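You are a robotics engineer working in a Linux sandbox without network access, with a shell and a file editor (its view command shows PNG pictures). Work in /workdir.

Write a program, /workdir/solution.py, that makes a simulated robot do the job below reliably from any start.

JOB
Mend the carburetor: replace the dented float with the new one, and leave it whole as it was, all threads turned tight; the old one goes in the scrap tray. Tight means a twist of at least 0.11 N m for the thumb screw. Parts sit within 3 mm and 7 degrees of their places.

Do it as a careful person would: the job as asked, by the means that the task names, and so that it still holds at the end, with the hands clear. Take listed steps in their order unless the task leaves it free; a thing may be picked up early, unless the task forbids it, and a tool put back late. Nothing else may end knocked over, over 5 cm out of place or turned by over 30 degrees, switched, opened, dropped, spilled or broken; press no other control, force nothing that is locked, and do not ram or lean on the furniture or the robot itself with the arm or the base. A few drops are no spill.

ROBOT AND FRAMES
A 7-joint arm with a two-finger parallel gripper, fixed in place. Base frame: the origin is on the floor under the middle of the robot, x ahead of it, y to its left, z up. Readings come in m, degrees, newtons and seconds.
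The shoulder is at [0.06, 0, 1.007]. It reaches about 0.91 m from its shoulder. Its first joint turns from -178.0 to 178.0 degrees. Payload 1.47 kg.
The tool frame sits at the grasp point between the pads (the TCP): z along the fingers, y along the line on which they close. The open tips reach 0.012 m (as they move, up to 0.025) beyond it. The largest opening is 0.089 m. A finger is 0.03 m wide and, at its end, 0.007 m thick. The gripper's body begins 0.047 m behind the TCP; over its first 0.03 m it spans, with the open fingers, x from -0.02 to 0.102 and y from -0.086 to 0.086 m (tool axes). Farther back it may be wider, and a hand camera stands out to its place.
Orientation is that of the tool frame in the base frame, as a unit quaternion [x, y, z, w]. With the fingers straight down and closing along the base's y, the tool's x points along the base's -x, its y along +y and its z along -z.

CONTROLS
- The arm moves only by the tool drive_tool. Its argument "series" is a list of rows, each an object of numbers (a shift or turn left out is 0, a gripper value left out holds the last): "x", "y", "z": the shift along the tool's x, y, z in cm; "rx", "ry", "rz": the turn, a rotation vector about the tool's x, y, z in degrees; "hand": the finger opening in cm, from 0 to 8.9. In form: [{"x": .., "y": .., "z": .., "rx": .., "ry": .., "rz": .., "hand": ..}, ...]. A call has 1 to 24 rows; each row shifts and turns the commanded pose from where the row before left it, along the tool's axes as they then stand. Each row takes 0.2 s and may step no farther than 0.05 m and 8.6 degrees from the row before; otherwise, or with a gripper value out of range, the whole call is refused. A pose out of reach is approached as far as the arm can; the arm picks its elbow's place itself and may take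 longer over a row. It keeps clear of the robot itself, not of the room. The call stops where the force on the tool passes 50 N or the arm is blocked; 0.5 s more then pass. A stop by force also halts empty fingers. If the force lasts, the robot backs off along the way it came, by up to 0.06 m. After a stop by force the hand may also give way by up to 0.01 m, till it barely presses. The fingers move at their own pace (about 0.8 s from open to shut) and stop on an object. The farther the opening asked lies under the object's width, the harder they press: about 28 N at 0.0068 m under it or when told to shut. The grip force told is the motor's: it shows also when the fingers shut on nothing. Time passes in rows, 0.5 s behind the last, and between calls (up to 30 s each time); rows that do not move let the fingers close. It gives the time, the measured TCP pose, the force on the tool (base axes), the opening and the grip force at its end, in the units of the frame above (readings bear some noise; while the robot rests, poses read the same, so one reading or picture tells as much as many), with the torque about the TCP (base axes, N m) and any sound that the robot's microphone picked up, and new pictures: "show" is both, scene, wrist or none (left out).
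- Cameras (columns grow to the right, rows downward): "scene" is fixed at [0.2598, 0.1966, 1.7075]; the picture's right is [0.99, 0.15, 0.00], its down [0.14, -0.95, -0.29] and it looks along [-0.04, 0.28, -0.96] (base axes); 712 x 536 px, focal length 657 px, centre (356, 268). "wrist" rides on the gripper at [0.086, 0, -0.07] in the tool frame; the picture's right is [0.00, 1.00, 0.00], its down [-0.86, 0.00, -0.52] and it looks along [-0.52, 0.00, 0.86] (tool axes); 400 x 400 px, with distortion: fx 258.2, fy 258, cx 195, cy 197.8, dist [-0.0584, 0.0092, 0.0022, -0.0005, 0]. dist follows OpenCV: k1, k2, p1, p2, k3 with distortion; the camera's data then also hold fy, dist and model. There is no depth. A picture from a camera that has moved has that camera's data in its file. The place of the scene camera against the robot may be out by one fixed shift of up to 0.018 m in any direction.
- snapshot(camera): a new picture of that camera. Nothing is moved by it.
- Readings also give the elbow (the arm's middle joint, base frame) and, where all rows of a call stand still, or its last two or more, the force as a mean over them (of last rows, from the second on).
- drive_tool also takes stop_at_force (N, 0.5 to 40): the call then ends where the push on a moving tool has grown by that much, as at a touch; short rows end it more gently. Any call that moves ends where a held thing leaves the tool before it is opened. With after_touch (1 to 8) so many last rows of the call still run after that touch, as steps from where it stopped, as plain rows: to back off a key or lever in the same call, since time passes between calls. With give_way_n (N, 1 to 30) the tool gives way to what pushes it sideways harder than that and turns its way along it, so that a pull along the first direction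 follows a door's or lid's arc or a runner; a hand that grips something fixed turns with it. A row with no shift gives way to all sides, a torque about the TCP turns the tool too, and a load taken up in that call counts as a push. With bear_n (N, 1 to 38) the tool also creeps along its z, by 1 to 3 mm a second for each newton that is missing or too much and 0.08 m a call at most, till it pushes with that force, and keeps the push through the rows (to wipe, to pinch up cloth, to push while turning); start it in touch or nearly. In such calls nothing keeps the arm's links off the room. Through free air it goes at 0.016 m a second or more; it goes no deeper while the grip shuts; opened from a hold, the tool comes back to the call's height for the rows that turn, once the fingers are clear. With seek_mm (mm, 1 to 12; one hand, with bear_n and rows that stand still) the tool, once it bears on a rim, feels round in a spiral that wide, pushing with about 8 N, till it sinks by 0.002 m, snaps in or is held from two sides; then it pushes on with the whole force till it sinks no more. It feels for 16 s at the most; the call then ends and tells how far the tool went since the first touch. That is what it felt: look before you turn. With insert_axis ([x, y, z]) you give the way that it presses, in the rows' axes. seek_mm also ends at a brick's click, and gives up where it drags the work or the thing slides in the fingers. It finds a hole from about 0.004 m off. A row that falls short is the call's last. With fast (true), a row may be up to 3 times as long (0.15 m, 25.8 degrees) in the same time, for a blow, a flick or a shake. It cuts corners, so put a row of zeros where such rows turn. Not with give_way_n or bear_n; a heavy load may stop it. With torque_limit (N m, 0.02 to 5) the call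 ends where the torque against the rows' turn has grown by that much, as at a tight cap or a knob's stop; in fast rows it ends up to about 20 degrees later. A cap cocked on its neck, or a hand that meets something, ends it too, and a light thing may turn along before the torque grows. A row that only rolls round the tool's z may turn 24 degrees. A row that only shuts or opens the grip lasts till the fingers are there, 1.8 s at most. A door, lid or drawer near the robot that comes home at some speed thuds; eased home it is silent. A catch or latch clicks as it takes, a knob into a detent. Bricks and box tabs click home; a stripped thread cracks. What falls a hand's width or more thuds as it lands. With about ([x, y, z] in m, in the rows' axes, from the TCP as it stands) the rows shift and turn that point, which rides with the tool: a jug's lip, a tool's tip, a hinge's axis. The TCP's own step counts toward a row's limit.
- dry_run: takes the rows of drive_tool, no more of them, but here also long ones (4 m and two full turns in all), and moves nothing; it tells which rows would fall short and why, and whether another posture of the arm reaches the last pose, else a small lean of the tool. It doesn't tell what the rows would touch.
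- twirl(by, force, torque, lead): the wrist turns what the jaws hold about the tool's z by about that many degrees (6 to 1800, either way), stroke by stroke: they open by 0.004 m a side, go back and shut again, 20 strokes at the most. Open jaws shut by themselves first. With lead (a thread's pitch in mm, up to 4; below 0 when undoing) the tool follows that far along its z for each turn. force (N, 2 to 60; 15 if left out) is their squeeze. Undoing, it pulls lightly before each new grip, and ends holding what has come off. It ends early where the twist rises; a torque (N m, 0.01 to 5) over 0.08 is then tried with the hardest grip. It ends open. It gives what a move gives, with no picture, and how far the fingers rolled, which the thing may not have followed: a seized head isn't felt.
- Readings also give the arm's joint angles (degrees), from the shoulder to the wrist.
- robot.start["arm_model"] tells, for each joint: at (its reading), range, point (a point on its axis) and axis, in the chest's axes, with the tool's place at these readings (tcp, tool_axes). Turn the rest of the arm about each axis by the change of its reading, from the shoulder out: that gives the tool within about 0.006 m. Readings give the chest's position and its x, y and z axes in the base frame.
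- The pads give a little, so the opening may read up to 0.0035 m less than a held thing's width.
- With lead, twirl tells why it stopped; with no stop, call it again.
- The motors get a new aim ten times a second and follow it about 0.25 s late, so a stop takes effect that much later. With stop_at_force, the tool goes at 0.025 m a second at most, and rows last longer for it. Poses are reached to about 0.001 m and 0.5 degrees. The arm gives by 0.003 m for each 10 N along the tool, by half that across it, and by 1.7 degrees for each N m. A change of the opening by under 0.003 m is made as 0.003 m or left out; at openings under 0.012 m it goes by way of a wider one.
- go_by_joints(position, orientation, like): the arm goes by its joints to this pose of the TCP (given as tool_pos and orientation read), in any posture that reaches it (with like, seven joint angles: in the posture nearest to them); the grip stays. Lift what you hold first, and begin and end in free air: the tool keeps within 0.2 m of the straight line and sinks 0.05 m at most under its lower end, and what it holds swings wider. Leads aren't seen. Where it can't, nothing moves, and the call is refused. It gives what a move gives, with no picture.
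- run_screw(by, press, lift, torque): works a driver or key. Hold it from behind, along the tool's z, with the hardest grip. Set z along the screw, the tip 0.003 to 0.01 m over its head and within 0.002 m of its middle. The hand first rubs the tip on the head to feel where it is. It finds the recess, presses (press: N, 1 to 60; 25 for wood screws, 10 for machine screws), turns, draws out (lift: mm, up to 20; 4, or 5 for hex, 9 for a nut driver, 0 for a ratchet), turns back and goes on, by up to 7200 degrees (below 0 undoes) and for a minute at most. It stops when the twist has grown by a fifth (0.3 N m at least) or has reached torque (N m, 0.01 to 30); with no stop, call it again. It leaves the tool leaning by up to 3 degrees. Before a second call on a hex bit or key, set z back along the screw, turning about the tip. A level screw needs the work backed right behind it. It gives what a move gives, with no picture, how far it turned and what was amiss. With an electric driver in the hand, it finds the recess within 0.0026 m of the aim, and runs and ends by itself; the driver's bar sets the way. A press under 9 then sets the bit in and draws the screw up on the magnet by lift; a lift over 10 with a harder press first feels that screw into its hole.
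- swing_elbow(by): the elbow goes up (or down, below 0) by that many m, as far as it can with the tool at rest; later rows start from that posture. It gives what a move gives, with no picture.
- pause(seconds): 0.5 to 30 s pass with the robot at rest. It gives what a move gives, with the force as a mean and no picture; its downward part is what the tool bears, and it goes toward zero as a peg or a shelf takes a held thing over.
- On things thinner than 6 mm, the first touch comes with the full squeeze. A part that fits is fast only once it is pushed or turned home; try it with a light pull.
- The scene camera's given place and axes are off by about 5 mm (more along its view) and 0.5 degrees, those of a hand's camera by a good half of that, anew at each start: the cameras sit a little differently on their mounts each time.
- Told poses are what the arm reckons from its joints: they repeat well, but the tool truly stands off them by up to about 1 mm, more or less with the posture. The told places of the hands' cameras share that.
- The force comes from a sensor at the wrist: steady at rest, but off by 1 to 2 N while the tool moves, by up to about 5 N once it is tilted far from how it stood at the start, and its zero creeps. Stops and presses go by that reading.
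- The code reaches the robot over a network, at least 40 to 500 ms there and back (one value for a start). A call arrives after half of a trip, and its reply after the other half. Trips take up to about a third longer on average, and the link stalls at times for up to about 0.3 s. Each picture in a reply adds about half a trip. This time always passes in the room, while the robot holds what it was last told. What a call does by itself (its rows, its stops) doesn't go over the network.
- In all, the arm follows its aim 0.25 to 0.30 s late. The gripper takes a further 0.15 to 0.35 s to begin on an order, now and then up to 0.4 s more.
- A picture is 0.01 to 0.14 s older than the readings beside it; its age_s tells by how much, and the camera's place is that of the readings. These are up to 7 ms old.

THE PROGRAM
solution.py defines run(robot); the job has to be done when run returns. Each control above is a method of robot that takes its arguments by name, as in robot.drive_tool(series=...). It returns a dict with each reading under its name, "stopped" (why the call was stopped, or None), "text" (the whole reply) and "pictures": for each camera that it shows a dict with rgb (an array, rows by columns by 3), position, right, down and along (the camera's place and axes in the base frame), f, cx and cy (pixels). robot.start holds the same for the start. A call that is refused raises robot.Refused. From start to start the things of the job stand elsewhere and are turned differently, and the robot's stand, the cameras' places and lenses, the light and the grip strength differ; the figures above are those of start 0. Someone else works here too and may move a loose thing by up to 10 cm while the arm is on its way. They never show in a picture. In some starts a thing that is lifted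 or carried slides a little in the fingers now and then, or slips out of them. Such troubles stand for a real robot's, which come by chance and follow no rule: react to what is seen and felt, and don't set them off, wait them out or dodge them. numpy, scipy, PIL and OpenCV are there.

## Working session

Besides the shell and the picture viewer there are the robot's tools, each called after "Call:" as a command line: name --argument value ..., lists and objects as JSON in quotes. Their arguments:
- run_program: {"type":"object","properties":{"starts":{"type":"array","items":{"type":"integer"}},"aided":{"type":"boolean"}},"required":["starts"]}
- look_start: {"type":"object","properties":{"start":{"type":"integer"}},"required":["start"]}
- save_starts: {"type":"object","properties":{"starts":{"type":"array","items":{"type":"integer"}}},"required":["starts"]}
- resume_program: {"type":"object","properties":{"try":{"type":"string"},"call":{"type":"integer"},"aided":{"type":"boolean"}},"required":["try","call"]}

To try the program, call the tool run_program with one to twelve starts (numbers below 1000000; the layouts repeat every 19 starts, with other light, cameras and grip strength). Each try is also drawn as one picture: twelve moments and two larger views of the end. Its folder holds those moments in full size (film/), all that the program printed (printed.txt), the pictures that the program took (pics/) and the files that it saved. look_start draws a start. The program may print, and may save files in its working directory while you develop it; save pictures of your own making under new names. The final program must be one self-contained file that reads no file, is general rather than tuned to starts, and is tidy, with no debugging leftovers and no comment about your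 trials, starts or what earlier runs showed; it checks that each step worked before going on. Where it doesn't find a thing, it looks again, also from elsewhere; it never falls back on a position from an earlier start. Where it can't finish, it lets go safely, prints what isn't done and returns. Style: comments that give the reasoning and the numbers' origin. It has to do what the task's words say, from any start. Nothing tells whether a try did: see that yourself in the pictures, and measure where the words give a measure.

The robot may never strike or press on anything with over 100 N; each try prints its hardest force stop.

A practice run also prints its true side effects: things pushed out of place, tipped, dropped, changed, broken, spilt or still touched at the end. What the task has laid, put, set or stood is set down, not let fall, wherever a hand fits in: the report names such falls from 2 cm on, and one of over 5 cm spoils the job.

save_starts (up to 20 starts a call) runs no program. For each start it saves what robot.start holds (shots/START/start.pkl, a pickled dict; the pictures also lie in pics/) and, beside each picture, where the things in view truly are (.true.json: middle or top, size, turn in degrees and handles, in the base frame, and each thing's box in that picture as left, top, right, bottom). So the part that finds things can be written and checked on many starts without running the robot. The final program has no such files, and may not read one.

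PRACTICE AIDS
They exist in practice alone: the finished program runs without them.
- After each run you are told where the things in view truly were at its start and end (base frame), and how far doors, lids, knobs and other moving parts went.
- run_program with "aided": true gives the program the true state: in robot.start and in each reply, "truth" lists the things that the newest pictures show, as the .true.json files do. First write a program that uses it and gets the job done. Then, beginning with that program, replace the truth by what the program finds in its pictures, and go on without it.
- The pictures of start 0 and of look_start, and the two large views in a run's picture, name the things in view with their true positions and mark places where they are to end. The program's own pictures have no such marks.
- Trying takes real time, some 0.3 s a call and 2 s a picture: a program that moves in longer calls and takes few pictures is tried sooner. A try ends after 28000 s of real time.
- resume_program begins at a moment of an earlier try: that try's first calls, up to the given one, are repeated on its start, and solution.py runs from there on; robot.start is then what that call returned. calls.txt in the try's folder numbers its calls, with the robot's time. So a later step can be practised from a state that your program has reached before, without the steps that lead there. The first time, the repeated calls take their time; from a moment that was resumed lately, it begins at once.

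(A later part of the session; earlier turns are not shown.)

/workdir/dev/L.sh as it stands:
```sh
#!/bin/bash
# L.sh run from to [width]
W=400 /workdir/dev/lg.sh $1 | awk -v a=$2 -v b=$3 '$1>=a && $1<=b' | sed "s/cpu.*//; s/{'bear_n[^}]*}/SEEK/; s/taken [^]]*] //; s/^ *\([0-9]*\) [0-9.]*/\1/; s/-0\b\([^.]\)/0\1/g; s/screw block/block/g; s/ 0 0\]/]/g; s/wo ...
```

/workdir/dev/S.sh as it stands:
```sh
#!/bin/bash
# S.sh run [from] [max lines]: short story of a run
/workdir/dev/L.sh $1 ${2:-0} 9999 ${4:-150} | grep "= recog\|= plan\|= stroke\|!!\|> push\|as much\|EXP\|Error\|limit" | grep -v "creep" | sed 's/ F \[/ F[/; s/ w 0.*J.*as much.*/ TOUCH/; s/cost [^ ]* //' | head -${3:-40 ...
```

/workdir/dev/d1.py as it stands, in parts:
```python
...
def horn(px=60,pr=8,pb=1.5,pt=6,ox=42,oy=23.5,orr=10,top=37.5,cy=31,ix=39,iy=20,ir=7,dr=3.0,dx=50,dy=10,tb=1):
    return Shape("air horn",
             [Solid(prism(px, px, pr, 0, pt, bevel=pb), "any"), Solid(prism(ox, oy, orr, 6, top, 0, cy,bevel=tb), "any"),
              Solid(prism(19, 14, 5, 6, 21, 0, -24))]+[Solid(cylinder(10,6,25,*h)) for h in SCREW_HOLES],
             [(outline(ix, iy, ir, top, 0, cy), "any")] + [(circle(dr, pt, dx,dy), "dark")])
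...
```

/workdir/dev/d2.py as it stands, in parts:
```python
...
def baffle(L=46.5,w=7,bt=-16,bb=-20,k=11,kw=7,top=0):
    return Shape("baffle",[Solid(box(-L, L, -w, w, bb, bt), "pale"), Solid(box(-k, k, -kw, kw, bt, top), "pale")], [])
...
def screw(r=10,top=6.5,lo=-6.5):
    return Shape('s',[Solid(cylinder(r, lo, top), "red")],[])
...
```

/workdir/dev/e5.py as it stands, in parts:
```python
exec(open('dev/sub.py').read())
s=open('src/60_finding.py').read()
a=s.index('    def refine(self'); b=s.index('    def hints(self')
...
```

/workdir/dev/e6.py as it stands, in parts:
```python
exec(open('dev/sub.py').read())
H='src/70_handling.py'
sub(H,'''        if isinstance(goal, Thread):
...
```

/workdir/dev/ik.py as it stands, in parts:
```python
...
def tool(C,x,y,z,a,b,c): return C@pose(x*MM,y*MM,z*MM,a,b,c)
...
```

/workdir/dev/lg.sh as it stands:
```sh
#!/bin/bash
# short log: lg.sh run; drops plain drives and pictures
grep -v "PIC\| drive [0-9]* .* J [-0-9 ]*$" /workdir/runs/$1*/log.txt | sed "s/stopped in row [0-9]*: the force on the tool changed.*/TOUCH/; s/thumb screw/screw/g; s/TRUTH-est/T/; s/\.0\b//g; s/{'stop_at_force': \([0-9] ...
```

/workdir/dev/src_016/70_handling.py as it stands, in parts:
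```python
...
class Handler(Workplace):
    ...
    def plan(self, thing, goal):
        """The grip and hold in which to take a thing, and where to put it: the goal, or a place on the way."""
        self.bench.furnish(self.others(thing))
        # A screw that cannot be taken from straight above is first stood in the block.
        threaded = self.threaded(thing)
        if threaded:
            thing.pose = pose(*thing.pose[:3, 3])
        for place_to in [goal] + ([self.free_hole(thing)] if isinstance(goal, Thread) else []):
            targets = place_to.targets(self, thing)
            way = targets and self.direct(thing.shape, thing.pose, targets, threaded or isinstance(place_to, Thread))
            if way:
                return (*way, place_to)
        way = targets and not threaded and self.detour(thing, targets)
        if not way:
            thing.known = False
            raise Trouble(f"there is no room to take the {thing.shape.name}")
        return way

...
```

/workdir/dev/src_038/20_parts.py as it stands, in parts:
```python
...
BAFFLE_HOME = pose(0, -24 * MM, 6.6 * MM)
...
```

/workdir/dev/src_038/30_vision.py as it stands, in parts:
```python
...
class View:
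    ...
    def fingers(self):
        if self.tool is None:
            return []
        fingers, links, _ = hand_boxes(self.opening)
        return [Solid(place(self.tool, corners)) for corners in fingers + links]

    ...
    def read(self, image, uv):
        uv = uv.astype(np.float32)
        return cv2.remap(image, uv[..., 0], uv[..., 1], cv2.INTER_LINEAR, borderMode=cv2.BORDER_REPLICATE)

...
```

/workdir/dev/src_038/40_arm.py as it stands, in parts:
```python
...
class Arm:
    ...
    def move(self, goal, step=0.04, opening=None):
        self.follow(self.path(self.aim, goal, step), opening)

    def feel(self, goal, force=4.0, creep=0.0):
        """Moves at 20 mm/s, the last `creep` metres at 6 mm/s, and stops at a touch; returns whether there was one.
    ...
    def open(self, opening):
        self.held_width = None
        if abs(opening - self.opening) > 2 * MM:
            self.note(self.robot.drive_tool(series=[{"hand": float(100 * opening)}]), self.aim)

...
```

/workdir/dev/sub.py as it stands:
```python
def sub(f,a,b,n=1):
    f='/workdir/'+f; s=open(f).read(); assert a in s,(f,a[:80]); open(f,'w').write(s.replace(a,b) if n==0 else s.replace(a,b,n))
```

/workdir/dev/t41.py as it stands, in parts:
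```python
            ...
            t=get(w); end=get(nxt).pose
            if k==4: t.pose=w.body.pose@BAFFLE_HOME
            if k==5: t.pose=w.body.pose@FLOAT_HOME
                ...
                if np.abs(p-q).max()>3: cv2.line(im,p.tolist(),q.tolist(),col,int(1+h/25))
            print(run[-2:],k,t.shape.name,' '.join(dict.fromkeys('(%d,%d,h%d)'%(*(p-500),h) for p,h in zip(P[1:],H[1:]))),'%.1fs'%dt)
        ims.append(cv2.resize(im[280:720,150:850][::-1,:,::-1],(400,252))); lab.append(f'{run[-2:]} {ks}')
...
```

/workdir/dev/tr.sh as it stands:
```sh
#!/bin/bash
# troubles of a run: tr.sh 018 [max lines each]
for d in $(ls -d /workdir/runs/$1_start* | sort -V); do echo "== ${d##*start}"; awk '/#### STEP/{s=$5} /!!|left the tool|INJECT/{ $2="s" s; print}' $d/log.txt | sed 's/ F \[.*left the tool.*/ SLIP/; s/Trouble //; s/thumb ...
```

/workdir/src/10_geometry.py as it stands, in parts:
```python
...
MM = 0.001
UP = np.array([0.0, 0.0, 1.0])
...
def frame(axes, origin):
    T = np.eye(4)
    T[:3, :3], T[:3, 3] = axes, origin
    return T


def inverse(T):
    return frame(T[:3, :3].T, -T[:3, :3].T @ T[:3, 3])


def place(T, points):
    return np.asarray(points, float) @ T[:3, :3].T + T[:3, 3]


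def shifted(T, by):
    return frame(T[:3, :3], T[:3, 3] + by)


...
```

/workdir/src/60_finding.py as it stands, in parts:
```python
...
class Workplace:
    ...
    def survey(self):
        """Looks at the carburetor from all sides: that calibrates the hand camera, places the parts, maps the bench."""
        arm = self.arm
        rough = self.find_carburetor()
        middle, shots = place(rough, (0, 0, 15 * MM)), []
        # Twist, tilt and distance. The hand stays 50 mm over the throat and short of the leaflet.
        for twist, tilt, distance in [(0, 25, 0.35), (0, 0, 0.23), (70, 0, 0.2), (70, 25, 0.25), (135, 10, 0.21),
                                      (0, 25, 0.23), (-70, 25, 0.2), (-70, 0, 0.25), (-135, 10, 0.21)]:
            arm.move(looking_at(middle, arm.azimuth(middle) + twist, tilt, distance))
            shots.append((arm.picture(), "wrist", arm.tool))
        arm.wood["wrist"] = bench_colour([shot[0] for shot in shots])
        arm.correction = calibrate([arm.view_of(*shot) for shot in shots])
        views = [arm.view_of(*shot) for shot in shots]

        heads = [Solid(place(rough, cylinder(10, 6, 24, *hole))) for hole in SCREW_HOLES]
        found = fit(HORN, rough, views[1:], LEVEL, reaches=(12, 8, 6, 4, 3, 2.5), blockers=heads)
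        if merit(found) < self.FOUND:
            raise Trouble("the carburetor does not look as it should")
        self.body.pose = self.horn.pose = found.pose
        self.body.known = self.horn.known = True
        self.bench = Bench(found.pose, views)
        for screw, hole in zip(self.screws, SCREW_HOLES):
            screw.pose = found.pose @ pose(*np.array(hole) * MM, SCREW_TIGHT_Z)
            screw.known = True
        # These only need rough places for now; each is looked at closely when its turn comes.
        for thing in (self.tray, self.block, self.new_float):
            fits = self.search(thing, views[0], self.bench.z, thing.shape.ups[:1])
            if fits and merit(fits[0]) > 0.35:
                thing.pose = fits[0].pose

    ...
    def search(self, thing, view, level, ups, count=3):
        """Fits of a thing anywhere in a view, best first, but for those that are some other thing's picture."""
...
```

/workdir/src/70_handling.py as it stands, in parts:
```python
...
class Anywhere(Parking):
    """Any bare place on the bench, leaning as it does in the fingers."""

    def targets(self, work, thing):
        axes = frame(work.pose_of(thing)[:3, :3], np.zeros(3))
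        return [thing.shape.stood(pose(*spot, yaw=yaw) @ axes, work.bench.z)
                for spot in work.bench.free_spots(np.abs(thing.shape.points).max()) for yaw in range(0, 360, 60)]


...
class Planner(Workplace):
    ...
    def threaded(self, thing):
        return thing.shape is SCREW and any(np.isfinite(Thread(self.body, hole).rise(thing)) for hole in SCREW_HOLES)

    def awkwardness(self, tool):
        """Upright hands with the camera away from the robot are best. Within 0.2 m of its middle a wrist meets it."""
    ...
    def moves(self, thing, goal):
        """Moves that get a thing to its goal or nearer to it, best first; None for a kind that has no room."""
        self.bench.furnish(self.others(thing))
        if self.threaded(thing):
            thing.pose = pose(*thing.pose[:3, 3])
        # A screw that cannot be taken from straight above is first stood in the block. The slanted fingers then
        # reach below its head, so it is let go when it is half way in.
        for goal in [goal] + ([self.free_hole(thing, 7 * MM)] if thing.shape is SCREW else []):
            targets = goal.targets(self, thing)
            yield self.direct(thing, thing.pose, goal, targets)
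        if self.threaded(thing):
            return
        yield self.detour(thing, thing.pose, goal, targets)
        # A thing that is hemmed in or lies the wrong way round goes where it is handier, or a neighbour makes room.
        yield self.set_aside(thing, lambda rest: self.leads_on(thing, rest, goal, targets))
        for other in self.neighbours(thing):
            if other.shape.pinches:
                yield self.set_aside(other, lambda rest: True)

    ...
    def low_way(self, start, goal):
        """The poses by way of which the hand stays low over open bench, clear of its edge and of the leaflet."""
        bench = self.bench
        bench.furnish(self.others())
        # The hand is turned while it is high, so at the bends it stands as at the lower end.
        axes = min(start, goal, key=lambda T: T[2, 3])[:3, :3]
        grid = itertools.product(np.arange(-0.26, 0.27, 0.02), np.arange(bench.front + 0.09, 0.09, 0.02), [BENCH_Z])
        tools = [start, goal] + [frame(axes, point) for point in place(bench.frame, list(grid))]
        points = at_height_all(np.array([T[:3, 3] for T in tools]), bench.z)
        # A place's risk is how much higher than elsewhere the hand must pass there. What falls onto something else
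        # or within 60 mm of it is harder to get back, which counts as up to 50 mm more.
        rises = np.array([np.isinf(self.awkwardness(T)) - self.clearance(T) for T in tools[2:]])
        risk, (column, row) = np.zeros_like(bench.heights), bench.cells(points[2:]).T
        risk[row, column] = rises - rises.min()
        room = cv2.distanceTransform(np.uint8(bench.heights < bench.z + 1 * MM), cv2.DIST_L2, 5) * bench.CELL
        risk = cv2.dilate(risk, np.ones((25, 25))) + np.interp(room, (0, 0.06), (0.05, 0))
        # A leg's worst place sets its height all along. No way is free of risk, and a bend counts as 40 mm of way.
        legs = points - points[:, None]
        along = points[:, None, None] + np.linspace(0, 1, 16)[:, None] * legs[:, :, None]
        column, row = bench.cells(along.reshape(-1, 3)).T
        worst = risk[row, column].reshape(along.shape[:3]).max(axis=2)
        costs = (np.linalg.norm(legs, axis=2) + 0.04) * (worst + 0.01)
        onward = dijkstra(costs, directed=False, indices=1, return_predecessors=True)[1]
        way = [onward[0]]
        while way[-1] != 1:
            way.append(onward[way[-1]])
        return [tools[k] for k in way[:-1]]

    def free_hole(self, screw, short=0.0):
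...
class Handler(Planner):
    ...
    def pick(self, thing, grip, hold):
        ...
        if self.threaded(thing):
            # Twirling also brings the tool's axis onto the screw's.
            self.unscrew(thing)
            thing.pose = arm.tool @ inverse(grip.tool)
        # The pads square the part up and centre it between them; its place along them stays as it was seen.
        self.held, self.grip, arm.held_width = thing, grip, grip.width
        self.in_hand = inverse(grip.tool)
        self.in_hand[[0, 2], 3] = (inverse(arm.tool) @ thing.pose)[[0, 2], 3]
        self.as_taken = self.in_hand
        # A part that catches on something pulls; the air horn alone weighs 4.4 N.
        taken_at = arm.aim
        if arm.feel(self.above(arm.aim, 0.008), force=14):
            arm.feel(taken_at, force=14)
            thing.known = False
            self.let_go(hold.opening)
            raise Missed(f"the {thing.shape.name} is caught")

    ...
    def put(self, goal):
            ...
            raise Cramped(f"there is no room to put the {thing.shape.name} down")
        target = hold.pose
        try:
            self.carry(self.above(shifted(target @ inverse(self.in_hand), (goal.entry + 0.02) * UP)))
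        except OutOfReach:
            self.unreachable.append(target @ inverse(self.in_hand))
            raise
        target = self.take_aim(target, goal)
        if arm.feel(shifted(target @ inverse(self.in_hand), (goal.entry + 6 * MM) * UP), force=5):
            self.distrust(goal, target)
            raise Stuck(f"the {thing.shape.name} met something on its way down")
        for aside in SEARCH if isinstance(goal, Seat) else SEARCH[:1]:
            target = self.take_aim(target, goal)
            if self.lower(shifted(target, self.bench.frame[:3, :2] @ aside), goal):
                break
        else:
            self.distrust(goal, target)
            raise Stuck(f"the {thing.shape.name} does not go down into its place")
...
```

```bash
cd /workdir && cat > dev/t42.py <<'EOF'
# rows driven with a held thing between "> put" and the first look: high (over 75 mm above the start/goal on the bench) and low
import re,sys,glob,collections
tot=collections.defaultdict(list)
for f in sorted(glob.glob(f'runs/{sys.argv[1]}_start*/log.txt')):
    step=None; on=False; out=[]
    for l in open(f):
        m=re.search(r'#### STEP (\d+)',l)
        if m: step=int(m.group(1))
        if '> put' in l: on=True; legs=[]; continue
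        m=re.search(r'drive (\d+) .*?\[(\S+) (\S+) (\S+) \| (\S+) (\S+) (\S+)\]',l)
        if m:
            p=[float(x) for x in m.groups()]
            if on: legs.append((int(p[0]),last[3],p[3]))
            last=p
        if on and ('PIC' in l or '!!' in l):
            on=False
            hi=sum(n for n,a,b in legs if min(a,b)>0); mid=sum(n for n,a,b in legs if min(a,b)<=0<max(a,b)); lo=sum(n for n,a,b in legs if max(a,b)<=0)
            tot[step].append((hi,mid,lo))
for k in sorted(tot): print(k,' '.join('%d/%d/%d'%x for x in tot[k]))
EOF
python3 dev/t42.py 043; echo; python3 dev/t42.py 038; grep -h "left the tool" runs/0{2[5-9],3[0-8],43}_start*/log.txt 2>/dev/null | grep -v "'stopped in row 1'" | wc -l; ls runs | sed 's/_start.*//' | uniq -c | tr '\n' ' '
```

```text
1 22/3/7 21/3/6 29/4/6 22/3/7 27/3/7 27/3/7 23/0/0 22/3/7 22/3/7 23/3/6 29/3/7 23/3/7
2 24/4/13 35/4/0 0/0/9 0/0/29 26/2/22 25/3/19 31/2/23 31/2/23 29/3/17 24/3/18 27/3/14 23/3/22 35/0/0 0/0/6 20/0/0 0/0/26
3 7/4/7 7/4/4 8/4/4 8/4/3 12/10/0 8/4/6 8/0/0 8/4/6 7/4/5 8/4/5 0/0/7 8/6/18 10/5/0 0/16/6 0/0/0 0/0/9 0/0/0 0/0/0 0/0/0 0/0/0 0/0/0 0/0/0 8/4/0
4 7/4/2 6/3/8 6/3/12 6/3/8 6/3/6 6/3/8 6/3/8 7/3/2 7/3/2
5 7/3/6 7/3/3 7/3/4 7/3/5 6/3/11 8/4/3 7/3/3 6/3/13 7/3/5
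6 11/4/0 23/3/7 16/4/0 14/7/0 12/4/4 0/0/10 17/4/0 17/3/8 0/0/10 16/3/2 18/3/8 5/3/7
7 6/4/2 5/3/9 5/3/11 5/3/9 5/3/9 6/11/2 5/3/9 6/4/3 5/3/10
8 6/4/8 6/4/5 7/4/5 7/4/4 6/4/7 7/4/7 7/4/7 6/4/6 7/4/0
9 4/2/8 4/2/7 3/3/14 3/3/14 8/2/7 7/2/6 4/2/7 4/2/7 3/3/14
10 4/2/18 9/5/14 4/2/21 4/2/18 4/2/19 4/2/18 5/2/19 4/2/20 6/3/16

1 29/4/0 24/4/0 26/4/0 27/4/0 22/4/0 22/4/0 22/4/0 24/4/0 24/4/0 27/4/0 27/4/0 23/4/0
2 39/4/0 32/10/0 40/4/0 39/4/0 33/6/0 33/5/0 34/8/0 34/4/0 35/5/0 39/5/0 39/4/0 24/2/0 21/22/0 0/0/24
3 12/4/0 12/4/0 9/4/0 11/4/0 12/4/0 12/4/0 11/4/0 12/4/0 10/4/0 10/4/0 12/4/0 12/4/0
4 9/3/0 7/3/0 10/4/0 10/3/0 9/4/0 8/4/0 11/3/0 12/3/0 9/3/0 12/4/0 11/4/0 11/3/0
5 11/4/0 11/3/0 9/3/0 8/3/0 9/4/0 12/3/0 9/4/0 11/3/0 11/3/0 10/3/0 10/3/0 11/4/0
6 29/7/0 12/4/0 18/4/0 19/4/0 27/3/0 21/4/0 9/4/0 11/4/0 23/4/0 16/4/0 11/4/0 13/4/0 13/8/0 14/4/0 13/4/0
7 8/4/0 6/4/0 9/4/0 9/4/0 8/4/0 6/4/0 10/4/0 11/4/0 8/4/0 11/4/0 11/4/0 10/4/0
8 11/4/0 11/4/0 8/4/0 10/4/0 11/4/0 11/4/0 10/4/0 14/0/0 9/4/0 9/4/0 11/4/0 11/4/0
9 8/4/0 8/4/0 8/4/0 8/4/0 8/4/0 8/4/0 8/4/0 8/4/0 8/4/0 9/4/0 8/4/0 8/4/0
10 20/11/0 20/10/0 20/10/0 24/5/0 23/5/0 19/11/0 20/9/0 20/11/0 12/7/9 20/11/0 16/7/0 16/4/0 20/9/0
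24
      1 002       1 003       1 004       1 005       1 006       1 007       1 008      12 009       1 010       1 011       1 012       1 013       1 014       1 015       6 016       1 017      12 018       1 019       1 020      12 021       2 022      10 023      12 024       1 025      12 026      12 027       1 028       1 029       1 030      12 031       1 032       1 033       1 034       1 035       1 036       1 037      12 038      12 039       1 040       1 041       1 042      12 043 
```

```bash
cd /workdir && cp -r src dev/src_043 && cat > /tmp/e.py <<'EOF'
exec(open('dev/sub.py').read())
sub('src/60_finding.py','''            screw.known = True
        # These only''','''            screw.known = True
        # The baffle is still hidden, but its knob stands 15 mm up into the air horn, which must be lifted over it.
        self.baffle.pose = found.pose @ BAFFLE_HOME
        # These only''')
sub('src/70_handling.py','''    """Any bare place on the bench, leaning as it does in the fingers."""

''','''    """Any bare place on the bench, leaning as it does in the fingers. It is let go wherever it first touches."""

    # Turned in the fingers, the air horn can hang this much lower than is believed.
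    play = 60 * MM

''')
sub('src/70_handling.py','''        if arm.feel(shifted(target @ inverse(self.in_hand), (goal.entry + 6 * MM) * UP), force=5):
''','''        touched = arm.feel(shifted(target @ inverse(self.in_hand), (goal.entry + 6 * MM) * UP), force=5)
        if touched and not isinstance(goal, Anywhere):
''')
sub('src/70_handling.py','''        # The hand is turned while it is high, so at the bends it stands as at the lower end.
        axes = min(start, goal, key=lambda T: T[2, 3])[:3, :3]
''','''        # Turning the hand takes longer than the whole way, so that is done at the lower end, on the spot.
        axes = max(start, goal, key=lambda T: T[2, 3])[:3, :3]
''')
sub('src/70_handling.py','''        tools = [start, goal] + [frame(axes, point) for point in place(bench.frame, list(grid))]
''','''        tools = [frame(axes, point) for point in (start[:3, 3], goal[:3, 3], *place(bench.frame, list(grid)))]
''')
sub('src/70_handling.py','''        way = [onward[0]]
        while way[-1] != 1:
            way.append(onward[way[-1]])
        return [tools[k] for k in way[:-1]]
''','''        way = [0]
        while way[-1] != 1:
            way.append(onward[way[-1]])
        return [tools[k] for k in way if np.isfinite(self.awkwardness(tools[k]))]
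''')
sub('src/70_handling.py','''        if self.threaded(thing):
            # Twirling also brings''','''        threaded = self.threaded(thing)
        if threaded:
            # Twirling also brings''')
sub('src/70_handling.py','''        self.as_taken = self.in_hand
        # A part that catches''','''        self.as_taken = self.in_hand
        if threaded:
            # Twirling leaves the hand wound up. It is turned back while the screw's tip is still in the air horn.
            arm.move(frame(goal[:3, :3], arm.tool[:3, 3]))
        # A part that catches''')
EOF
python3 /tmp/e.py; awk 'length>120' src/*.py; grep -h "come off" runs/043_start*/log.txt runs/038_start*/log.txt | sed 's/.*twirl[^[]*\[//; s/\] F.*J / J /; s/it has.*//' | awk '{print $3, $5,$6,$7, $NF}' | sort -n | awk 'NR<5||NR>42'
sed -i 's/            if k==4: t.pose=w.body.pose@BAFFLE_HOME/            if k<=4: w.baffle.pose=w.body.pose@BAFFLE_HOME/' dev/t41.py
sed -i "s/'(%d,%d,h%d)'%(\*(p-500),h) for p,h in zip(P\[1:\],H\[1:\])/'(%d,%d,h%d,y%d)'%(*(p-500),h,bearing(T[:3,1])) for p,h,T in zip(P,H,pts)/" dev/t41.py
dev/build.sh && OMP_NUM_THREADS=1 timeout 560 python3 -u dev/t41.py "['043_start109','043_start110','043_start113','043_start118']"
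```

```text
45.0 -109.4 0.2 179.4 -159
45.1 -79.2 -0.2 179.8 -172
45.3 -120.3 1.1 179.6 -147
45.4 -119.7 -0.2 179.4 -155
47.7 -69.9 1.1 -179.7 -175
47.8 -68.4 0.4 -179.9 -172
47.8 -68.9 0.0 -179.6 -172
47.8 -69.7 -0.7 -179.8 -176
47.8 -99.7 0.4 -179.9 -152
2349 lines
09 1 thumb screw (50,-40,h129,y-14) (50,-40,h136,y-14) (120,-20,h123,y-14) (120,-20,h79,y-14) (193,94,h52,y-14) (193,94,h52,y-60) 0.4s
09 2 thumb screw (-50,-40,h129,y-75) (-50,-40,h136,y-75) (60,-120,h125,y-75) (60,-120,h57,y-75) (80,-120,h52,y-75) (140,-120,h52,y-75) (160,0,h52,y-75) (160,20,h52,y-75) (149,94,h52,y-75) (149,94,h52,y-60) 0.4s
09 3 air horn (0,31,h137,y-134) (0,31,h144,y-134) (140,20,h136,y-134) (140,20,h52,y-134) (160,0,h52,y-134) (246,-78,h52,y-134) 0.4s
09 4 baffle (0,-24,h122,y-44) (0,-24,h129,y-44) (140,-20,h128,y-44) (140,-20,h52,y-44) (146,10,h52,y-44) 0.4s
09 5 dented float (0,-31,h122,y-44) (0,-31,h129,y-44) (-140,0,h121,y-44) (-140,0,h65,y-44) (-245,77,h52,y-44) (-245,77,h52,y-26) 0.4s
09 6 new float (-162,-54,h45,y43) (-162,-54,h50,y43) (-162,-54,h52,y-44) (-160,-100,h52,y-44) (-100,-120,h52,y-44) (-100,-120,h57,y-44) (-40,-120,h59,y-44) (-40,-120,h122,y-44) (2,-31,h129,y-44) 0.5s
09 7 baffle (146,10,h45,y-44) (146,10,h52,y-44) (140,-20,h52,y-44) (140,-20,h126,y-44) (1,-24,h139,y-44) 0.3s
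09 8 air horn (246,-78,h45,y-134) (246,-78,h52,y-135) (160,0,h52,y-135) (140,20,h52,y-135) (140,20,h132,y-135) (0,31,h144,y-135) 0.4s
10 1 thumb screw (50,-40,h129,y-150) (50,-40,h136,y-150) (120,-44,h124,y-150) (120,-44,h52,y-150) (180,36,h52,y-150) (196,91,h52,y-150) (196,91,h52,y-120) 0.4s
10 2 thumb screw (-50,-40,h129,y-120) (-50,-40,h136,y-120) (60,-124,h121,y-120) (60,-124,h57,y-120) (60,-124,h80,y-120) (140,-64,h80,y-120) (140,-64,h52,y-120) (160,16,h52,y-120) (153,94,h52,y-120) (153,94,h52,y-105) 0.4s
10 3 air horn (0,31,h137,y-179) (0,31,h144,y-179) (140,16,h136,y-179) (140,16,h52,y-179) (236,1,h52,y-179) 0.4s
10 4 baffle (0,-24,h122,y-89) (0,-24,h129,y-89) (-60,-104,h122,y-89) (-60,-104,h54,y-89) (-100,-124,h52,y-89) (-230,-106,h52,y-89) (-230,-106,h52,y-90) 0.3s
10 5 dented float (0,-31,h122,y-89) (0,-31,h129,y-89) (-178,55,h123,y-89) (-178,55,h52,y-89) (-178,55,h52,y-81) 0.4s
10 6 new float (156,-146,h44,y80) (156,-146,h49,y80) (156,-146,h51,y-90) (100,-124,h51,y-90) (100,-124,h56,y-90) (60,-124,h59,y-90) (60,-124,h121,y-90) (0,-31,h129,y-90) 0.4s
10 7 baffle (-230,-106,h45,y-90) (-230,-106,h52,y-89) (-100,-124,h52,y-89) (-60,-104,h54,y-89) (-60,-104,h122,y-89) (0,-24,h139,y-89) 0.3s
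10 8 air horn (236,1,h45,y-179) (236,1,h52,y-179) (140,16,h52,y-179) (140,16,h131,y-179) (0,31,h144,y-179) 0.4s
13 1 thumb screw (50,-40,h129,y-14) (50,-40,h136,y-14) (120,16,h119,y-14) (120,16,h68,y-14) (192,95,h52,y-14) (192,95,h52,y-45) 0.3s
13 2 thumb screw (-50,-40,h129,y14) (-50,-40,h136,y14) (60,-124,h122,y14) (60,-124,h63,y14) (120,-124,h57,y14) (120,-124,h52,y14) (240,-84,h52,y14) (260,36,h52,y14) (151,96,h52,y14) (151,96,h52,y-90) 0.4s
13 3 air horn (0,31,h137,y45) (0,31,h144,y45) (100,-104,h140,y45) (100,-104,h52,y45) (100,-104,h125,y45) (175,-88,h125,y45) (175,-88,h52,y45) 0.3s
13 4 baffle (0,-24,h122,y-44) (0,-24,h129,y-44) (120,-24,h127,y-44) (120,-24,h73,y-44) (240,-4,h52,y-44) (256,9,h52,y-44) 0.3s
13 5 dented float (0,-30,h122,y-44) (0,-30,h129,y-44) (-60,-104,h121,y-44) (-60,-104,h56,y-44) (-140,-104,h52,y-44) (-201,-10,h52,y-44) (-201,-10,h52,y-22) 0.3s
13 6 new float (162,-12,h45,y-135) (162,-12,h50,y-135) (162,-12,h52,y-44) (162,-12,h120,y-44) (0,-30,h129,y-44) 0.4s
13 7 baffle (256,9,h45,y-44) (256,9,h52,y-44) (140,-4,h52,y-44) (140,-4,h57,y-44) (120,-24,h73,y-44) (120,-24,h126,y-44) (0,-24,h139,y-44) 0.3s
13 8 air horn (175,-88,h45,y45) (175,-88,h52,y45) (160,-4,h52,y45) (140,16,h52,y45) (140,16,h131,y45) (0,31,h144,y45) 0.3s
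18 1 thumb screw (50,-40,h129,y-150) (50,-40,h136,y-150) (120,-44,h124,y-150) (120,-44,h52,y-150) (180,36,h52,y-150) (192,95,h52,y-150) (192,95,h52,y-120) 0.3s
18 2 thumb screw (-50,-40,h129,y-120) (-50,-40,h136,y-120) (60,-124,h121,y-120) (60,-124,h57,y-120) (140,-124,h52,y-120) (140,36,h52,y-120) (147,95,h52,y-120) (147,95,h52,y-105) 0.4s
18 3 air horn (0,31,h137,y0) (0,31,h144,y0) (-140,56,h140,y0) (-140,56,h52,y0) (-205,156,h52,y0) 0.4s
18 4 baffle (0,-24,h122,y-90) (0,-24,h129,y-90) (140,-24,h128,y-90) (140,-24,h51,y-90) (143,15,h52,y-90) 0.4s
18 5 dented float (0,-31,h122,y-90) (0,-31,h129,y-90) (-40,-124,h120,y-90) (-40,-124,h59,y-90) (-180,-104,h52,y-90) (-240,-4,h52,y-90) (-250,-9,h52,y-90) (-250,-9,h52,y-71) 0.4s
18 6 new float (186,-71,h45,y135) (186,-71,h50,y135) (186,-71,h52,y-91) (100,-124,h52,y-91) (100,-124,h57,y-91) (60,-124,h59,y-91) (60,-124,h122,y-91) (-1,-31,h129,y-91) 0.4s
18 7 baffle (143,15,h45,y-90) (143,15,h52,y-90) (140,-24,h52,y-90) (140,-24,h126,y-90) (0,-24,h139,y-90) 0.3s
18 8 air horn (-205,156,h45,y0) (-205,156,h52,y0) (-140,56,h52,y0) (-140,56,h139,y0) (0,32,h144,y0) 0.4s
```

Call:
run_program --starts '[115,116,119,120,121,122,123,124,125,126,127,128]' --aided true

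```text
start 115: the program ran to its end; ended at 1408 s after 565 calls; force stops 0; side effects: none; picture: runs/044_start115/film.png
truly, at the start (base frame, m): new float middle [0.496, -0.225, 0.73], turned 178.0 degrees; air horn middle [0.466, -0.07, 0.854], turned -90.0 degrees; thumb screw middle [0.426, -0.02, 0.843], turned -90.0 degrees; thumb screw middle [0.426, -0.12, 0.843], turned -90.0 degrees; scrap top [0.563, 0.122, 0.724], turned -90.0 degrees; scrap tray middle [0.563, 0.122, 0.734], turned -90.0 degrees
truly, at the end (base frame, m): air horn middle [0.466, -0.07, 0.854], turned -90.0 degrees; thumb screw middle [0.426, -0.02, 0.843], turned -148.0 degrees; thumb screw middle [0.426, -0.12, 0.843], turned -129.0 degrees; dented float middle [0.57, 0.123, 0.734], turned -88.0 degrees; scrap top [0.563, 0.122, 0.724], turned -90.0 degrees; screw block middle [0.56, -0.24, 0.729], turned -90.0 degrees; scrap tray middle [0.563, 0.122, 0.734], turned -90.0 degrees; leaflet middle [0.765, -0.072, 0.853], turned -87.0 degrees

start 116: the program ran to its end; ended at 1630 s after 690 calls; force stops 0; side effects: none; picture: runs/044_start116/film.png
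truly, at the start (base frame, m): new float middle [0.285, 0.305, 0.73], turned 0.0 degrees; air horn middle [0.308, 0.421, 0.854], turned -45.0 degrees; thumb screw middle [0.245, 0.429, 0.843], turned -45.0 degrees; thumb screw middle [0.315, 0.358, 0.843], turned -45.0 degrees; lead boot middle [0.652, 0.1, 0.865], turned -45.0 degrees; coil lead middle [0.612, 0.154, 0.816]; lead boot middle [0.504, 0.087, 0.729], turned -46.0 degrees; lead boot middle [0.527, 0.016, 0.729], turned 45.0 degrees; lead boot middle [0.573, 0.063, 0.729], turned 45.0 degrees; lead boot middle [0.542, -0.046, 0.729], turned 45.0 degrees; lead boot middle [0.589, 0.001, 0.729], turned 45.0 degrees; screw block middle [0.495, 0.368, 0.729], turned -45.0 degrees
truly, at the end (base frame, m): air horn middle [0.308, 0.421, 0.854], turned -45.0 degrees; thumb screw middle [0.245, 0.429, 0.843], turned -157.0 degrees; thumb screw middle [0.315, 0.358, 0.843], turned 60.0 degrees; dented float middle [0.125, 0.593, 0.734], turned -6.0 degrees; scrap top [0.125, 0.586, 0.724], turned -21.0 degrees; screw block middle [0.494, 0.368, 0.729], turned -46.0 degrees; scrap tray middle [0.125, 0.586, 0.734], turned -21.0 degrees; leaflet middle [0.477, 0.687, 0.853], turned -53.0 degrees

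start 119: the program ran to its end; ended at 1456 s after 557 calls; force stops 0; side effects: none; picture: runs/044_start119/film.png
truly, at the start (base frame, m): new float middle [0.489, -0.075, 0.73], turned 178.0 degrees; air horn middle [0.466, 0.08, 0.854], turned -90.0 degrees; thumb screw middle [0.426, 0.13, 0.843], turned -90.0 degrees; thumb screw middle [0.426, 0.03, 0.843], turned -90.0 degrees; scrap top [0.551, 0.251, 0.724], turned -95.0 degrees; scrap tray middle [0.551, 0.251, 0.734], turned -95.0 degrees; screw block middle [0.56, -0.09, 0.729], turned -90.0 degrees
truly, at the end (base frame, m): air horn middle [0.466, 0.08, 0.854], turned -90.0 degrees; thumb screw middle [0.426, 0.13, 0.843], turned 163.0 degrees; thumb screw middle [0.426, 0.03, 0.843], turned 179.0 degrees; dented float middle [0.558, 0.254, 0.734], turned -64.0 degrees; scrap top [0.551, 0.251, 0.724], turned -95.0 degrees; scrap tray middle [0.551, 0.251, 0.734], turned -95.0 degrees; screw block middle [0.562, -0.088, 0.729], turned -96.0 degrees; leaflet middle [0.781, 0.195, 0.853], turned -89.0 degrees

start 120: the program ran to its end; ended at 1436 s after 551 calls; force stops 0; side effects: none; picture: runs/044_start120/film.png
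truly, at the start (base frame, m): new float middle [0.384, 0.205, 0.73], turned -34.0 degrees; air horn middle [0.344, 0.386, 0.854], turned -45.0 degrees; thumb screw middle [0.28, 0.393, 0.843], turned -45.0 degrees; thumb screw middle [0.351, 0.322, 0.843], turned -45.0 degrees; scrap top [0.287, 0.611, 0.724], turned -54.0 degrees; coil lead middle [0.648, 0.118, 0.816]; screw block middle [0.53, 0.332, 0.729], turned -45.0 degrees; lead boot middle [0.687, 0.065, 0.865], turned -45.0 degrees; leaflet middle [0.611, 0.493, 0.853], turned -34.0 degrees
truly, at the end (base frame, m): air horn middle [0.343, 0.386, 0.854], turned -45.0 degrees; thumb screw middle [0.28, 0.393, 0.843], turned -147.0 degrees; thumb screw middle [0.351, 0.322, 0.843], turned -136.0 degrees; dented float middle [0.287, 0.621, 0.734], turned -9.0 degrees; scrap top [0.287, 0.611, 0.724], turned -54.0 degrees; screw block middle [0.53, 0.332, 0.729], turned -46.0 degrees; leaflet middle [0.611, 0.493, 0.853], turned -34.0 degrees; scrap tray middle [0.287, 0.611, 0.734], turned -54.0 degrees

start 121: the program ran to its end; ended at 1508 s after 561 calls; force stops 0; side effects: none; picture: runs/044_start121/film.png
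truly, at the start (base frame, m): new float middle [0.513, 0.247, 0.73], turned -120.0 degrees; air horn middle [0.379, 0.351, 0.854], turned -45.0 degrees; thumb screw middle [0.315, 0.358, 0.843], turned -45.0 degrees; thumb screw middle [0.386, 0.287, 0.843], turned -45.0 degrees; scrap top [0.217, 0.471, 0.724], turned -25.0 degrees; coil lead middle [0.683, 0.083, 0.816]; lead boot middle [0.723, 0.03, 0.865], turned -45.0 degrees; lead boot middle [0.575, 0.016, 0.729], turned -46.0 degrees
truly, at the end (base frame, m): air horn middle [0.379, 0.351, 0.854], turned -45.0 degrees; thumb screw middle [0.315, 0.358, 0.843], turned -60.0 degrees; thumb screw middle [0.386, 0.287, 0.843], turned -145.0 degrees; dented float middle [0.217, 0.478, 0.734], turned -8.0 degrees; scrap top [0.217, 0.471, 0.724], turned -25.0 degrees; scrap tray middle [0.217, 0.471, 0.734], turned -25.0 degrees; screw block middle [0.565, 0.297, 0.729], turned -45.0 degrees; leaflet middle [0.525, 0.645, 0.853], turned -33.0 degrees

start 122: the program ran to its end; ended at 1433 s after 563 calls; force stops 0; side effects: none; picture: runs/044_start122/film.png
truly, at the start (base frame, m): new float middle [0.572, 0.157, 0.73], turned 93.0 degrees; air horn middle [0.616, 0.28, 0.854], turned -90.0 degrees; thumb screw middle [0.576, 0.33, 0.843], turned -90.0 degrees; thumb screw middle [0.576, 0.23, 0.843], turned -90.0 degrees; scrap top [0.487, 0.259, 0.724], turned -7.0 degrees; scrap tray middle [0.487, 0.259, 0.734], turned -7.0 degrees; lead boot middle [0.518, -0.095, 0.729], turned -91.0 degrees; screw block middle [0.71, 0.11, 0.729], turned -90.0 degrees; coil lead middle [0.642, -0.124, 0.816]
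truly, at the end (base frame, m): air horn middle [0.616, 0.28, 0.854], turned -90.0 degrees; thumb screw middle [0.576, 0.33, 0.843], turned 175.0 degrees; thumb screw middle [0.576, 0.23, 0.843], turned -178.0 degrees; dented float middle [0.481, 0.264, 0.734], turned 50.0 degrees; scrap top [0.487, 0.259, 0.724], turned -7.0 degrees; scrap tray middle [0.487, 0.259, 0.734], turned -7.0 degrees; screw block middle [0.71, 0.11, 0.729], turned -90.0 degrees; leaflet middle [0.917, 0.351, 0.853], turned -92.0 degrees

start 123: the program ran to its end; ended at 1574 s after 601 calls; force stops 0; side effects: none; picture: runs/044_start123/film.png
truly, at the start (base frame, m): new float middle [0.429, 0.137, 0.73], turned -133.0 degrees; air horn middle [0.466, 0.03, 0.854], turned -90.0 degrees; thumb screw middle [0.426, 0.08, 0.843], turned -90.0 degrees; thumb screw middle [0.426, -0.02, 0.843], turned -90.0 degrees; scrap top [0.573, 0.219, 0.724], turned -115.0 degrees; screw block middle [0.56, -0.14, 0.729], turned -90.0 degrees; coil lead middle [0.492, -0.374, 0.816]
truly, at the end (base frame, m): air horn middle [0.466, 0.031, 0.854], turned -90.0 degrees; thumb screw middle [0.426, 0.08, 0.843], turned 76.0 degrees; thumb screw middle [0.426, -0.02, 0.843], turned 174.0 degrees; dented float middle [0.581, 0.222, 0.734], turned -85.0 degrees; scrap top [0.573, 0.219, 0.724], turned -115.0 degrees; screw block middle [0.56, -0.139, 0.729], turned -90.0 degrees; scrap tray middle [0.573, 0.219, 0.734], turned -115.0 degrees; leaflet middle [0.789, 0.059, 0.853], turned -86.0 degrees

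start 124: the program ran to its end; ended at 2366 s after 770 calls; force stops 0; side effects: none; picture: runs/044_start124/film.png
truly, at the start (base frame, m): new float middle [0.464, 0.067, 0.73], turned 44.0 degrees; air horn middle [0.466, 0.23, 0.854], turned -90.0 degrees; thumb screw middle [0.426, 0.28, 0.843], turned -90.0 degrees; thumb screw middle [0.426, 0.18, 0.843], turned -90.0 degrees; scrap top [0.506, 0.454, 0.724], turned -95.0 degrees; coil lead middle [0.492, -0.174, 0.816]; screw block middle [0.56, 0.06, 0.729], turned -90.0 degrees; lead boot middle [0.482, -0.24, 0.865], turned -90.0 degrees; lead boot middle [0.368, -0.145, 0.729], turned -91.0 degrees
truly, at the end (base frame, m): new float middle [0.464, 0.067, 0.73], turned 44.0 degrees; air horn middle [0.466, 0.23, 0.854], turned -90.0 degrees; thumb screw middle [0.56, 0.039, 0.74], turned 180.0 degrees; scrap top [0.506, 0.454, 0.724], turned -95.0 degrees; screw block middle [0.56, 0.06, 0.729], turned -90.0 degrees; scrap tray middle [0.506, 0.454, 0.734], turned -95.0 degrees; leaflet middle [0.749, 0.382, 0.853], turned -84.0 degrees
Stopped: there is no way to take the thumb screw. Not done: take out the second screw; lift off the air horn; lift out the baffle; put the dented float in the tray; fit the new float; put the baffle back; put the air horn back; tighten the first screw; tighten the second screw; see that the dented float is still in the tray.

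start 125: the program ran to its end; ended at 1454 s after 622 calls; force stops 0; side effects: none; picture: runs/044_start125/film.png
truly, at the start (base frame, m): new float middle [0.052, 0.579, 0.73], turned 100.0 degrees; air horn middle [0.238, 0.563, 0.854], turned -45.0 degrees; thumb screw middle [0.174, 0.57, 0.843], turned -45.0 degrees; thumb screw middle [0.245, 0.499, 0.843], turned -45.0 degrees; scrap top [0.109, 0.679, 0.724], turned -33.0 degrees; screw block middle [0.424, 0.509, 0.729], turned -45.0 degrees; coil lead middle [0.542, 0.295, 0.816]; scrap tray middle [0.109, 0.679, 0.734], turned -33.0 degrees; lead boot middle [0.433, 0.229, 0.729], turned -46.0 degrees
truly, at the end (base frame, m): air horn middle [0.238, 0.563, 0.854], turned -45.0 degrees; thumb screw middle [0.174, 0.57, 0.843], turned -95.0 degrees; thumb screw middle [0.245, 0.499, 0.843], turned -106.0 degrees; dented float middle [0.112, 0.685, 0.734], turned -18.0 degrees; scrap top [0.109, 0.679, 0.724], turned -33.0 degrees; scrap tray middle [0.109, 0.679, 0.734], turned -33.0 degrees; screw block middle [0.424, 0.51, 0.729], turned -45.0 degrees; leaflet middle [0.415, 0.817, 0.853], turned -40.0 degrees

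start 126: the program ran to its end; ended at 1580 s after 598 calls; force stops 0; side effects: none; picture: runs/044_start126/film.png
truly, at the start (base frame, m): new float middle [0.343, 0.338, 0.73], turned -88.0 degrees; air horn middle [0.344, 0.457, 0.854], turned -45.0 degrees; thumb screw middle [0.28, 0.464, 0.843], turned -45.0 degrees; thumb screw middle [0.351, 0.393, 0.843], turned -45.0 degrees; scrap top [0.219, 0.387, 0.724], turned -157.0 degrees; scrap tray middle [0.219, 0.387, 0.734], turned -157.0 degrees
truly, at the end (base frame, m): air horn middle [0.344, 0.457, 0.854], turned -45.0 degrees; thumb screw middle [0.28, 0.464, 0.843], turned -148.0 degrees; thumb screw middle [0.351, 0.393, 0.843], turned -124.0 degrees; dented float middle [0.219, 0.395, 0.734], turned 9.0 degrees; scrap top [0.219, 0.387, 0.724], turned -157.0 degrees; scrap tray middle [0.219, 0.387, 0.734], turned -157.0 degrees; screw block middle [0.53, 0.404, 0.729], turned -46.0 degrees; leaflet middle [0.532, 0.741, 0.853], turned -52.0 degrees

start 127: the program ran to its end; ended at 1507 s after 558 calls; force stops 0; side effects: none; picture: runs/044_start127/film.png
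truly, at the start (base frame, m): new float middle [0.481, 0.166, 0.73], turned -80.0 degrees; air horn middle [0.379, 0.351, 0.854], turned -45.0 degrees; thumb screw middle [0.315, 0.358, 0.843], turned -45.0 degrees; thumb screw middle [0.386, 0.287, 0.843], turned -45.0 degrees; scrap top [0.317, 0.52, 0.724], turned -57.0 degrees; screw block middle [0.566, 0.297, 0.729], turned -45.0 degrees; coil lead middle [0.683, 0.083, 0.816]; lead boot middle [0.723, 0.03, 0.865], turned -45.0 degrees; scrap tray middle [0.317, 0.52, 0.734], turned -57.0 degrees; lead boot middle [0.575, 0.016, 0.729], turned -46.0 degrees
truly, at the end (base frame, m): air horn middle [0.379, 0.351, 0.854], turned -45.0 degrees; thumb screw middle [0.315, 0.358, 0.843], turned -51.0 degrees; thumb screw middle [0.386, 0.287, 0.843], turned -155.0 degrees; dented float middle [0.319, 0.529, 0.734], turned -11.0 degrees; scrap top [0.317, 0.52, 0.724], turned -57.0 degrees; scrap tray middle [0.317, 0.52, 0.734], turned -57.0 degrees; screw block middle [0.566, 0.297, 0.729], turned -45.0 degrees; leaflet middle [0.549, 0.657, 0.853], turned -43.0 degrees

start 128: the program ran to its end; ended at 1623 s after 594 calls; force stops 0; side effects: none; picture: runs/044_start128/film.png
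truly, at the start (base frame, m): new float middle [0.225, 0.429, 0.73], turned 41.0 degrees; air horn middle [0.379, 0.351, 0.854], turned -45.0 degrees; thumb screw middle [0.315, 0.358, 0.843], turned -45.0 degrees; thumb screw middle [0.386, 0.287, 0.843], turned -45.0 degrees; scrap top [0.257, 0.574, 0.724], turned -72.0 degrees; lead boot middle [0.575, 0.016, 0.729], turned -46.0 degrees; coil lead middle [0.683, 0.083, 0.816]; lead boot middle [0.723, 0.03, 0.865], turned -45.0 degrees; lead boot middle [0.598, -0.054, 0.729], turned 45.0 degrees; lead boot middle [0.644, -0.008, 0.729], turned 45.0 degrees; screw block middle [0.566, 0.297, 0.729], turned -45.0 degrees; lead boot middle [0.613, -0.117, 0.729], turned 45.0 degrees
truly, at the end (base frame, m): air horn middle [0.379, 0.351, 0.854], turned -45.0 degrees; thumb screw middle [0.315, 0.358, 0.843], turned -61.0 degrees; thumb screw middle [0.386, 0.287, 0.843], turned -163.0 degrees; dented float middle [0.261, 0.582, 0.734], turned -26.0 degrees; scrap top [0.257, 0.574, 0.724], turned -72.0 degrees; screw block middle [0.564, 0.302, 0.729], turned -45.0 degrees; leaflet middle [0.541, 0.594, 0.853], turned -38.0 degrees; scrap tray middle [0.257, 0.574, 0.734], turned -72.0 degrees
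```

```bash
cd /workdir; cp -r src dev/src_044; dev/tr.sh 044 8; python3 dev/t42.py 044; dev/L.sh 044_start124 92 125 190 | grep -v "search\|PIC" | head -24; dev/S.sh 044_start124 100 30 200
```

```text
== 115
== 116
  335 s6 !! put Layover OutOfReach the arm cannot get there 
  335 s6 !! put Layover Cramped there is no room to put the new float down 
  378 s6 drive 12 {'stop_at_force': 14} [213.4 -81.4 -45.5 | 74.9 0.0 -179.6] SLIP 
== 119
== 120
  344 s7 !! pick baffle the baffle is not where it was 
== 121
== 122
== 123
== 124
  123 s2 drive 8 [146.7 94.9 -19.9 | 119.2 -0.1 -179.9] SLIP 
  493 s2 !! bring screw Seat the screw could not be brought to its place 
  735 s2 !! push_out screw OutOfReach there is no way to take the screw x4
== 125
  107 s2 drive 3 [65.2 -120.1 -5.1 | 149.9 0.1 -179.9] SLIP 
  178 s2 !! put Seat the screw block is not where it was 
== 126
  148 s3 drive 4 [-140.3 59.4 -23.5 | -179.9 0.1 179.9] SLIP 
  338 s6 !! pick new float the new float is not where it was 
== 127
  305 s6 !! pick new float the new float is not where it was 
== 128
  457 s9 !! pick screw the screw is not where it was 
1 4/3/10 6/6/4 6/7/6 7/5/6 6/7/6 5/3/9 6/6/6 5/3/9 6/6/4 6/6/4 6/6/6 7/5/6
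2 10/5/18 12/5/9 7/3/27 18/1/8 10/5/22 12/5/7 7/3/18 7/3/29 7/3/3 0/0/20 8/28/2 0/2/22 12/5/9 7/3/18 10/5/17
3 8/4/6 8/4/3 8/4/5 8/4/5 8/4/6 10/3/0 8/4/4 7/4/7 7/4/0 8/4/5 7/4/7
4 5/3/8 7/4/2 6/3/8 7/4/2 10/4/0 7/3/10 6/3/8 7/4/3 7/4/2 10/4/0 7/4/2
5 7/3/5 7/3/11 7/3/9 7/3/10 5/3/14 24/7/0 7/3/6 9/3/4 6/3/7 8/3/8 7/3/9
6 6/3/17 20/6/14 0/0/0 19/3/23 0/0/23 5/3/29 6/3/16 5/3/8 6/3/14 0/15/6 5/3/15 9/4/14 9/4/13 4/3/26 12/22/1 6/2/17 7/3/6 4/3/20
7 5/3/9 5/3/10 5/3/9 5/3/6 8/3/1 6/4/6 5/3/9 6/4/4 6/3/8 8/4/1 6/4/3
8 6/4/9 7/4/4 7/4/6 7/4/6 6/4/8 9/3/1 7/4/6 6/4/8 6/4/2 7/4/6 6/4/8
9 4/2/8 4/2/9 4/2/10 4/2/10 5/2/9 6/6/2 4/2/9 6/6/5 4/2/8 4/2/8 4/2/8
10 5/2/22 5/2/20 4/3/26 4/3/23 8/1/21 12/5/2 5/2/21 5/2/21 6/3/17 8/1/24 8/1/20
92 = confirm screw True [-50 -40.2 18 | 150.2] d [ 0.5 -0.6 -0. ] 2.9 sup 0.95 seen 0.77 col 0.97 T [ 1.2 0.2 -0.3] yaw 0 tilt 0
93 > unscrew screw
94 twirl 0  [-49.3 -39.7 37.2 | -51.4 0.4 -179.5] F [-0.4, -0.3, 0.3] w 0.0291 J -6 8 44 127 -8 47 -175 {'ft_torque': [0.05, -0.06, -0.01], 'grip_force': 0, 'fingers rolled': -890, 'strokes'
96 twirl 0  [-48.9 -40.5 38.9 | -71.2 0.8 -180] F [-0.3, -0.2, 0] w 0.0291 J 6 6 32 128 -4 47 -158 {'ft_torque': [0.02, -0.04, -0.01], 'grip_force': 0.1, 'fingers rolled': -940, 'strokes': 6
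98 twirl 0  [-49.1 -40.8 45.7 | -71.4 0.8 -179.6] F [-0.4, -0.1, -0.3] w 0.0198 J 8 5 30 127 -4 48 -158 it has come off its thread and is still held {'ft_torque': [0.01, -0.06, -0.02], 'grip
100 > put Seat
123 drive 8 [146.7 94.9 -19.9 | 119.2 -0.1 -179.9] F [-0.3, -0.1, 0.1] w 0 J 12 19 -2 119 1 42 -20 the held thing left the tool; 
123 !! put Seat Trouble it slipped out of the fingers
123 > locate screw
123 !! put Seat Trouble it slipped out of the fingers
136 = recognise screw [67.4 192.5 -105.2 | 96.2 -90 100.1] 0.75 
145 = recognise block [169.6 95 -115 | 179.9] 0.98 
145 = plan screw Seat None 
156 = recognise screw [67.6 192 -105.2 | 95.5 -90 101.4] 0.82 
156 = plan screw Seat None 
156 > push_out screw
156 = stroke screw [19.5 171.8 -86.8 | -119.8 0 -180][107.5 172.1 -86.8 | -119.8 0 -180] 
178 = recognise screw [71 198.4 -105.2 | 95.6 -90 93.3] 0.90 
178 = plan screw Seat None 
178 > push_out screw
178 = stroke screw [26.6 162.6 -83.7 | 45.2 -15 180][116.3 187 -83.7 | 45.2 -15 180] 
196 = recognise screw [92.4 208.9 -105.2 | 96.5 -90 141.9] 0.90 
196 = plan screw Seat None 
196 > push_out screw
196 = stroke screw [62.1 168.1 -81.9 | -29.8 0 180][133.9 209.9 -81.9 | -29.8 0 180] 
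213 = recognise screw [97.9 234.4 -105.2 | 96.7 -90 -121.5] 0.86 
213 = plan screw Seat None 
213 > push_out screw
213 = stroke screw [134.9 260.4 -82.8 | 45.2 15 -160][111.1 170.5 -82.8 | 45.2 15 -160] 
234 = recognise screw [90.9 217.3 -104.8 | -29.8 -69.4 -4.5] 0.91 
234 = plan screw Seat None 
234 > push_out screw
234 = stroke screw [76.3 176.5 -86.4 | 60.2 0 -160][152.3 220.7 -86.4 | 60.2 0 -160] 
252 = recognise screw [91 228.7 -105.2 | 96.6 -90 -105] 0.83 
252 = plan screw Seat None 
252 > push_out screw
252 = stroke screw [129.1 254.6 -81.7 | 45.2 30 -160][106.7 169.5 -81.7 | 45.2 30 -160] 
274 = recognise screw [80.2 199.9 -104.1 | 141.1 73.8 0.7] 0.94 
274 = plan screw Seat None 
```

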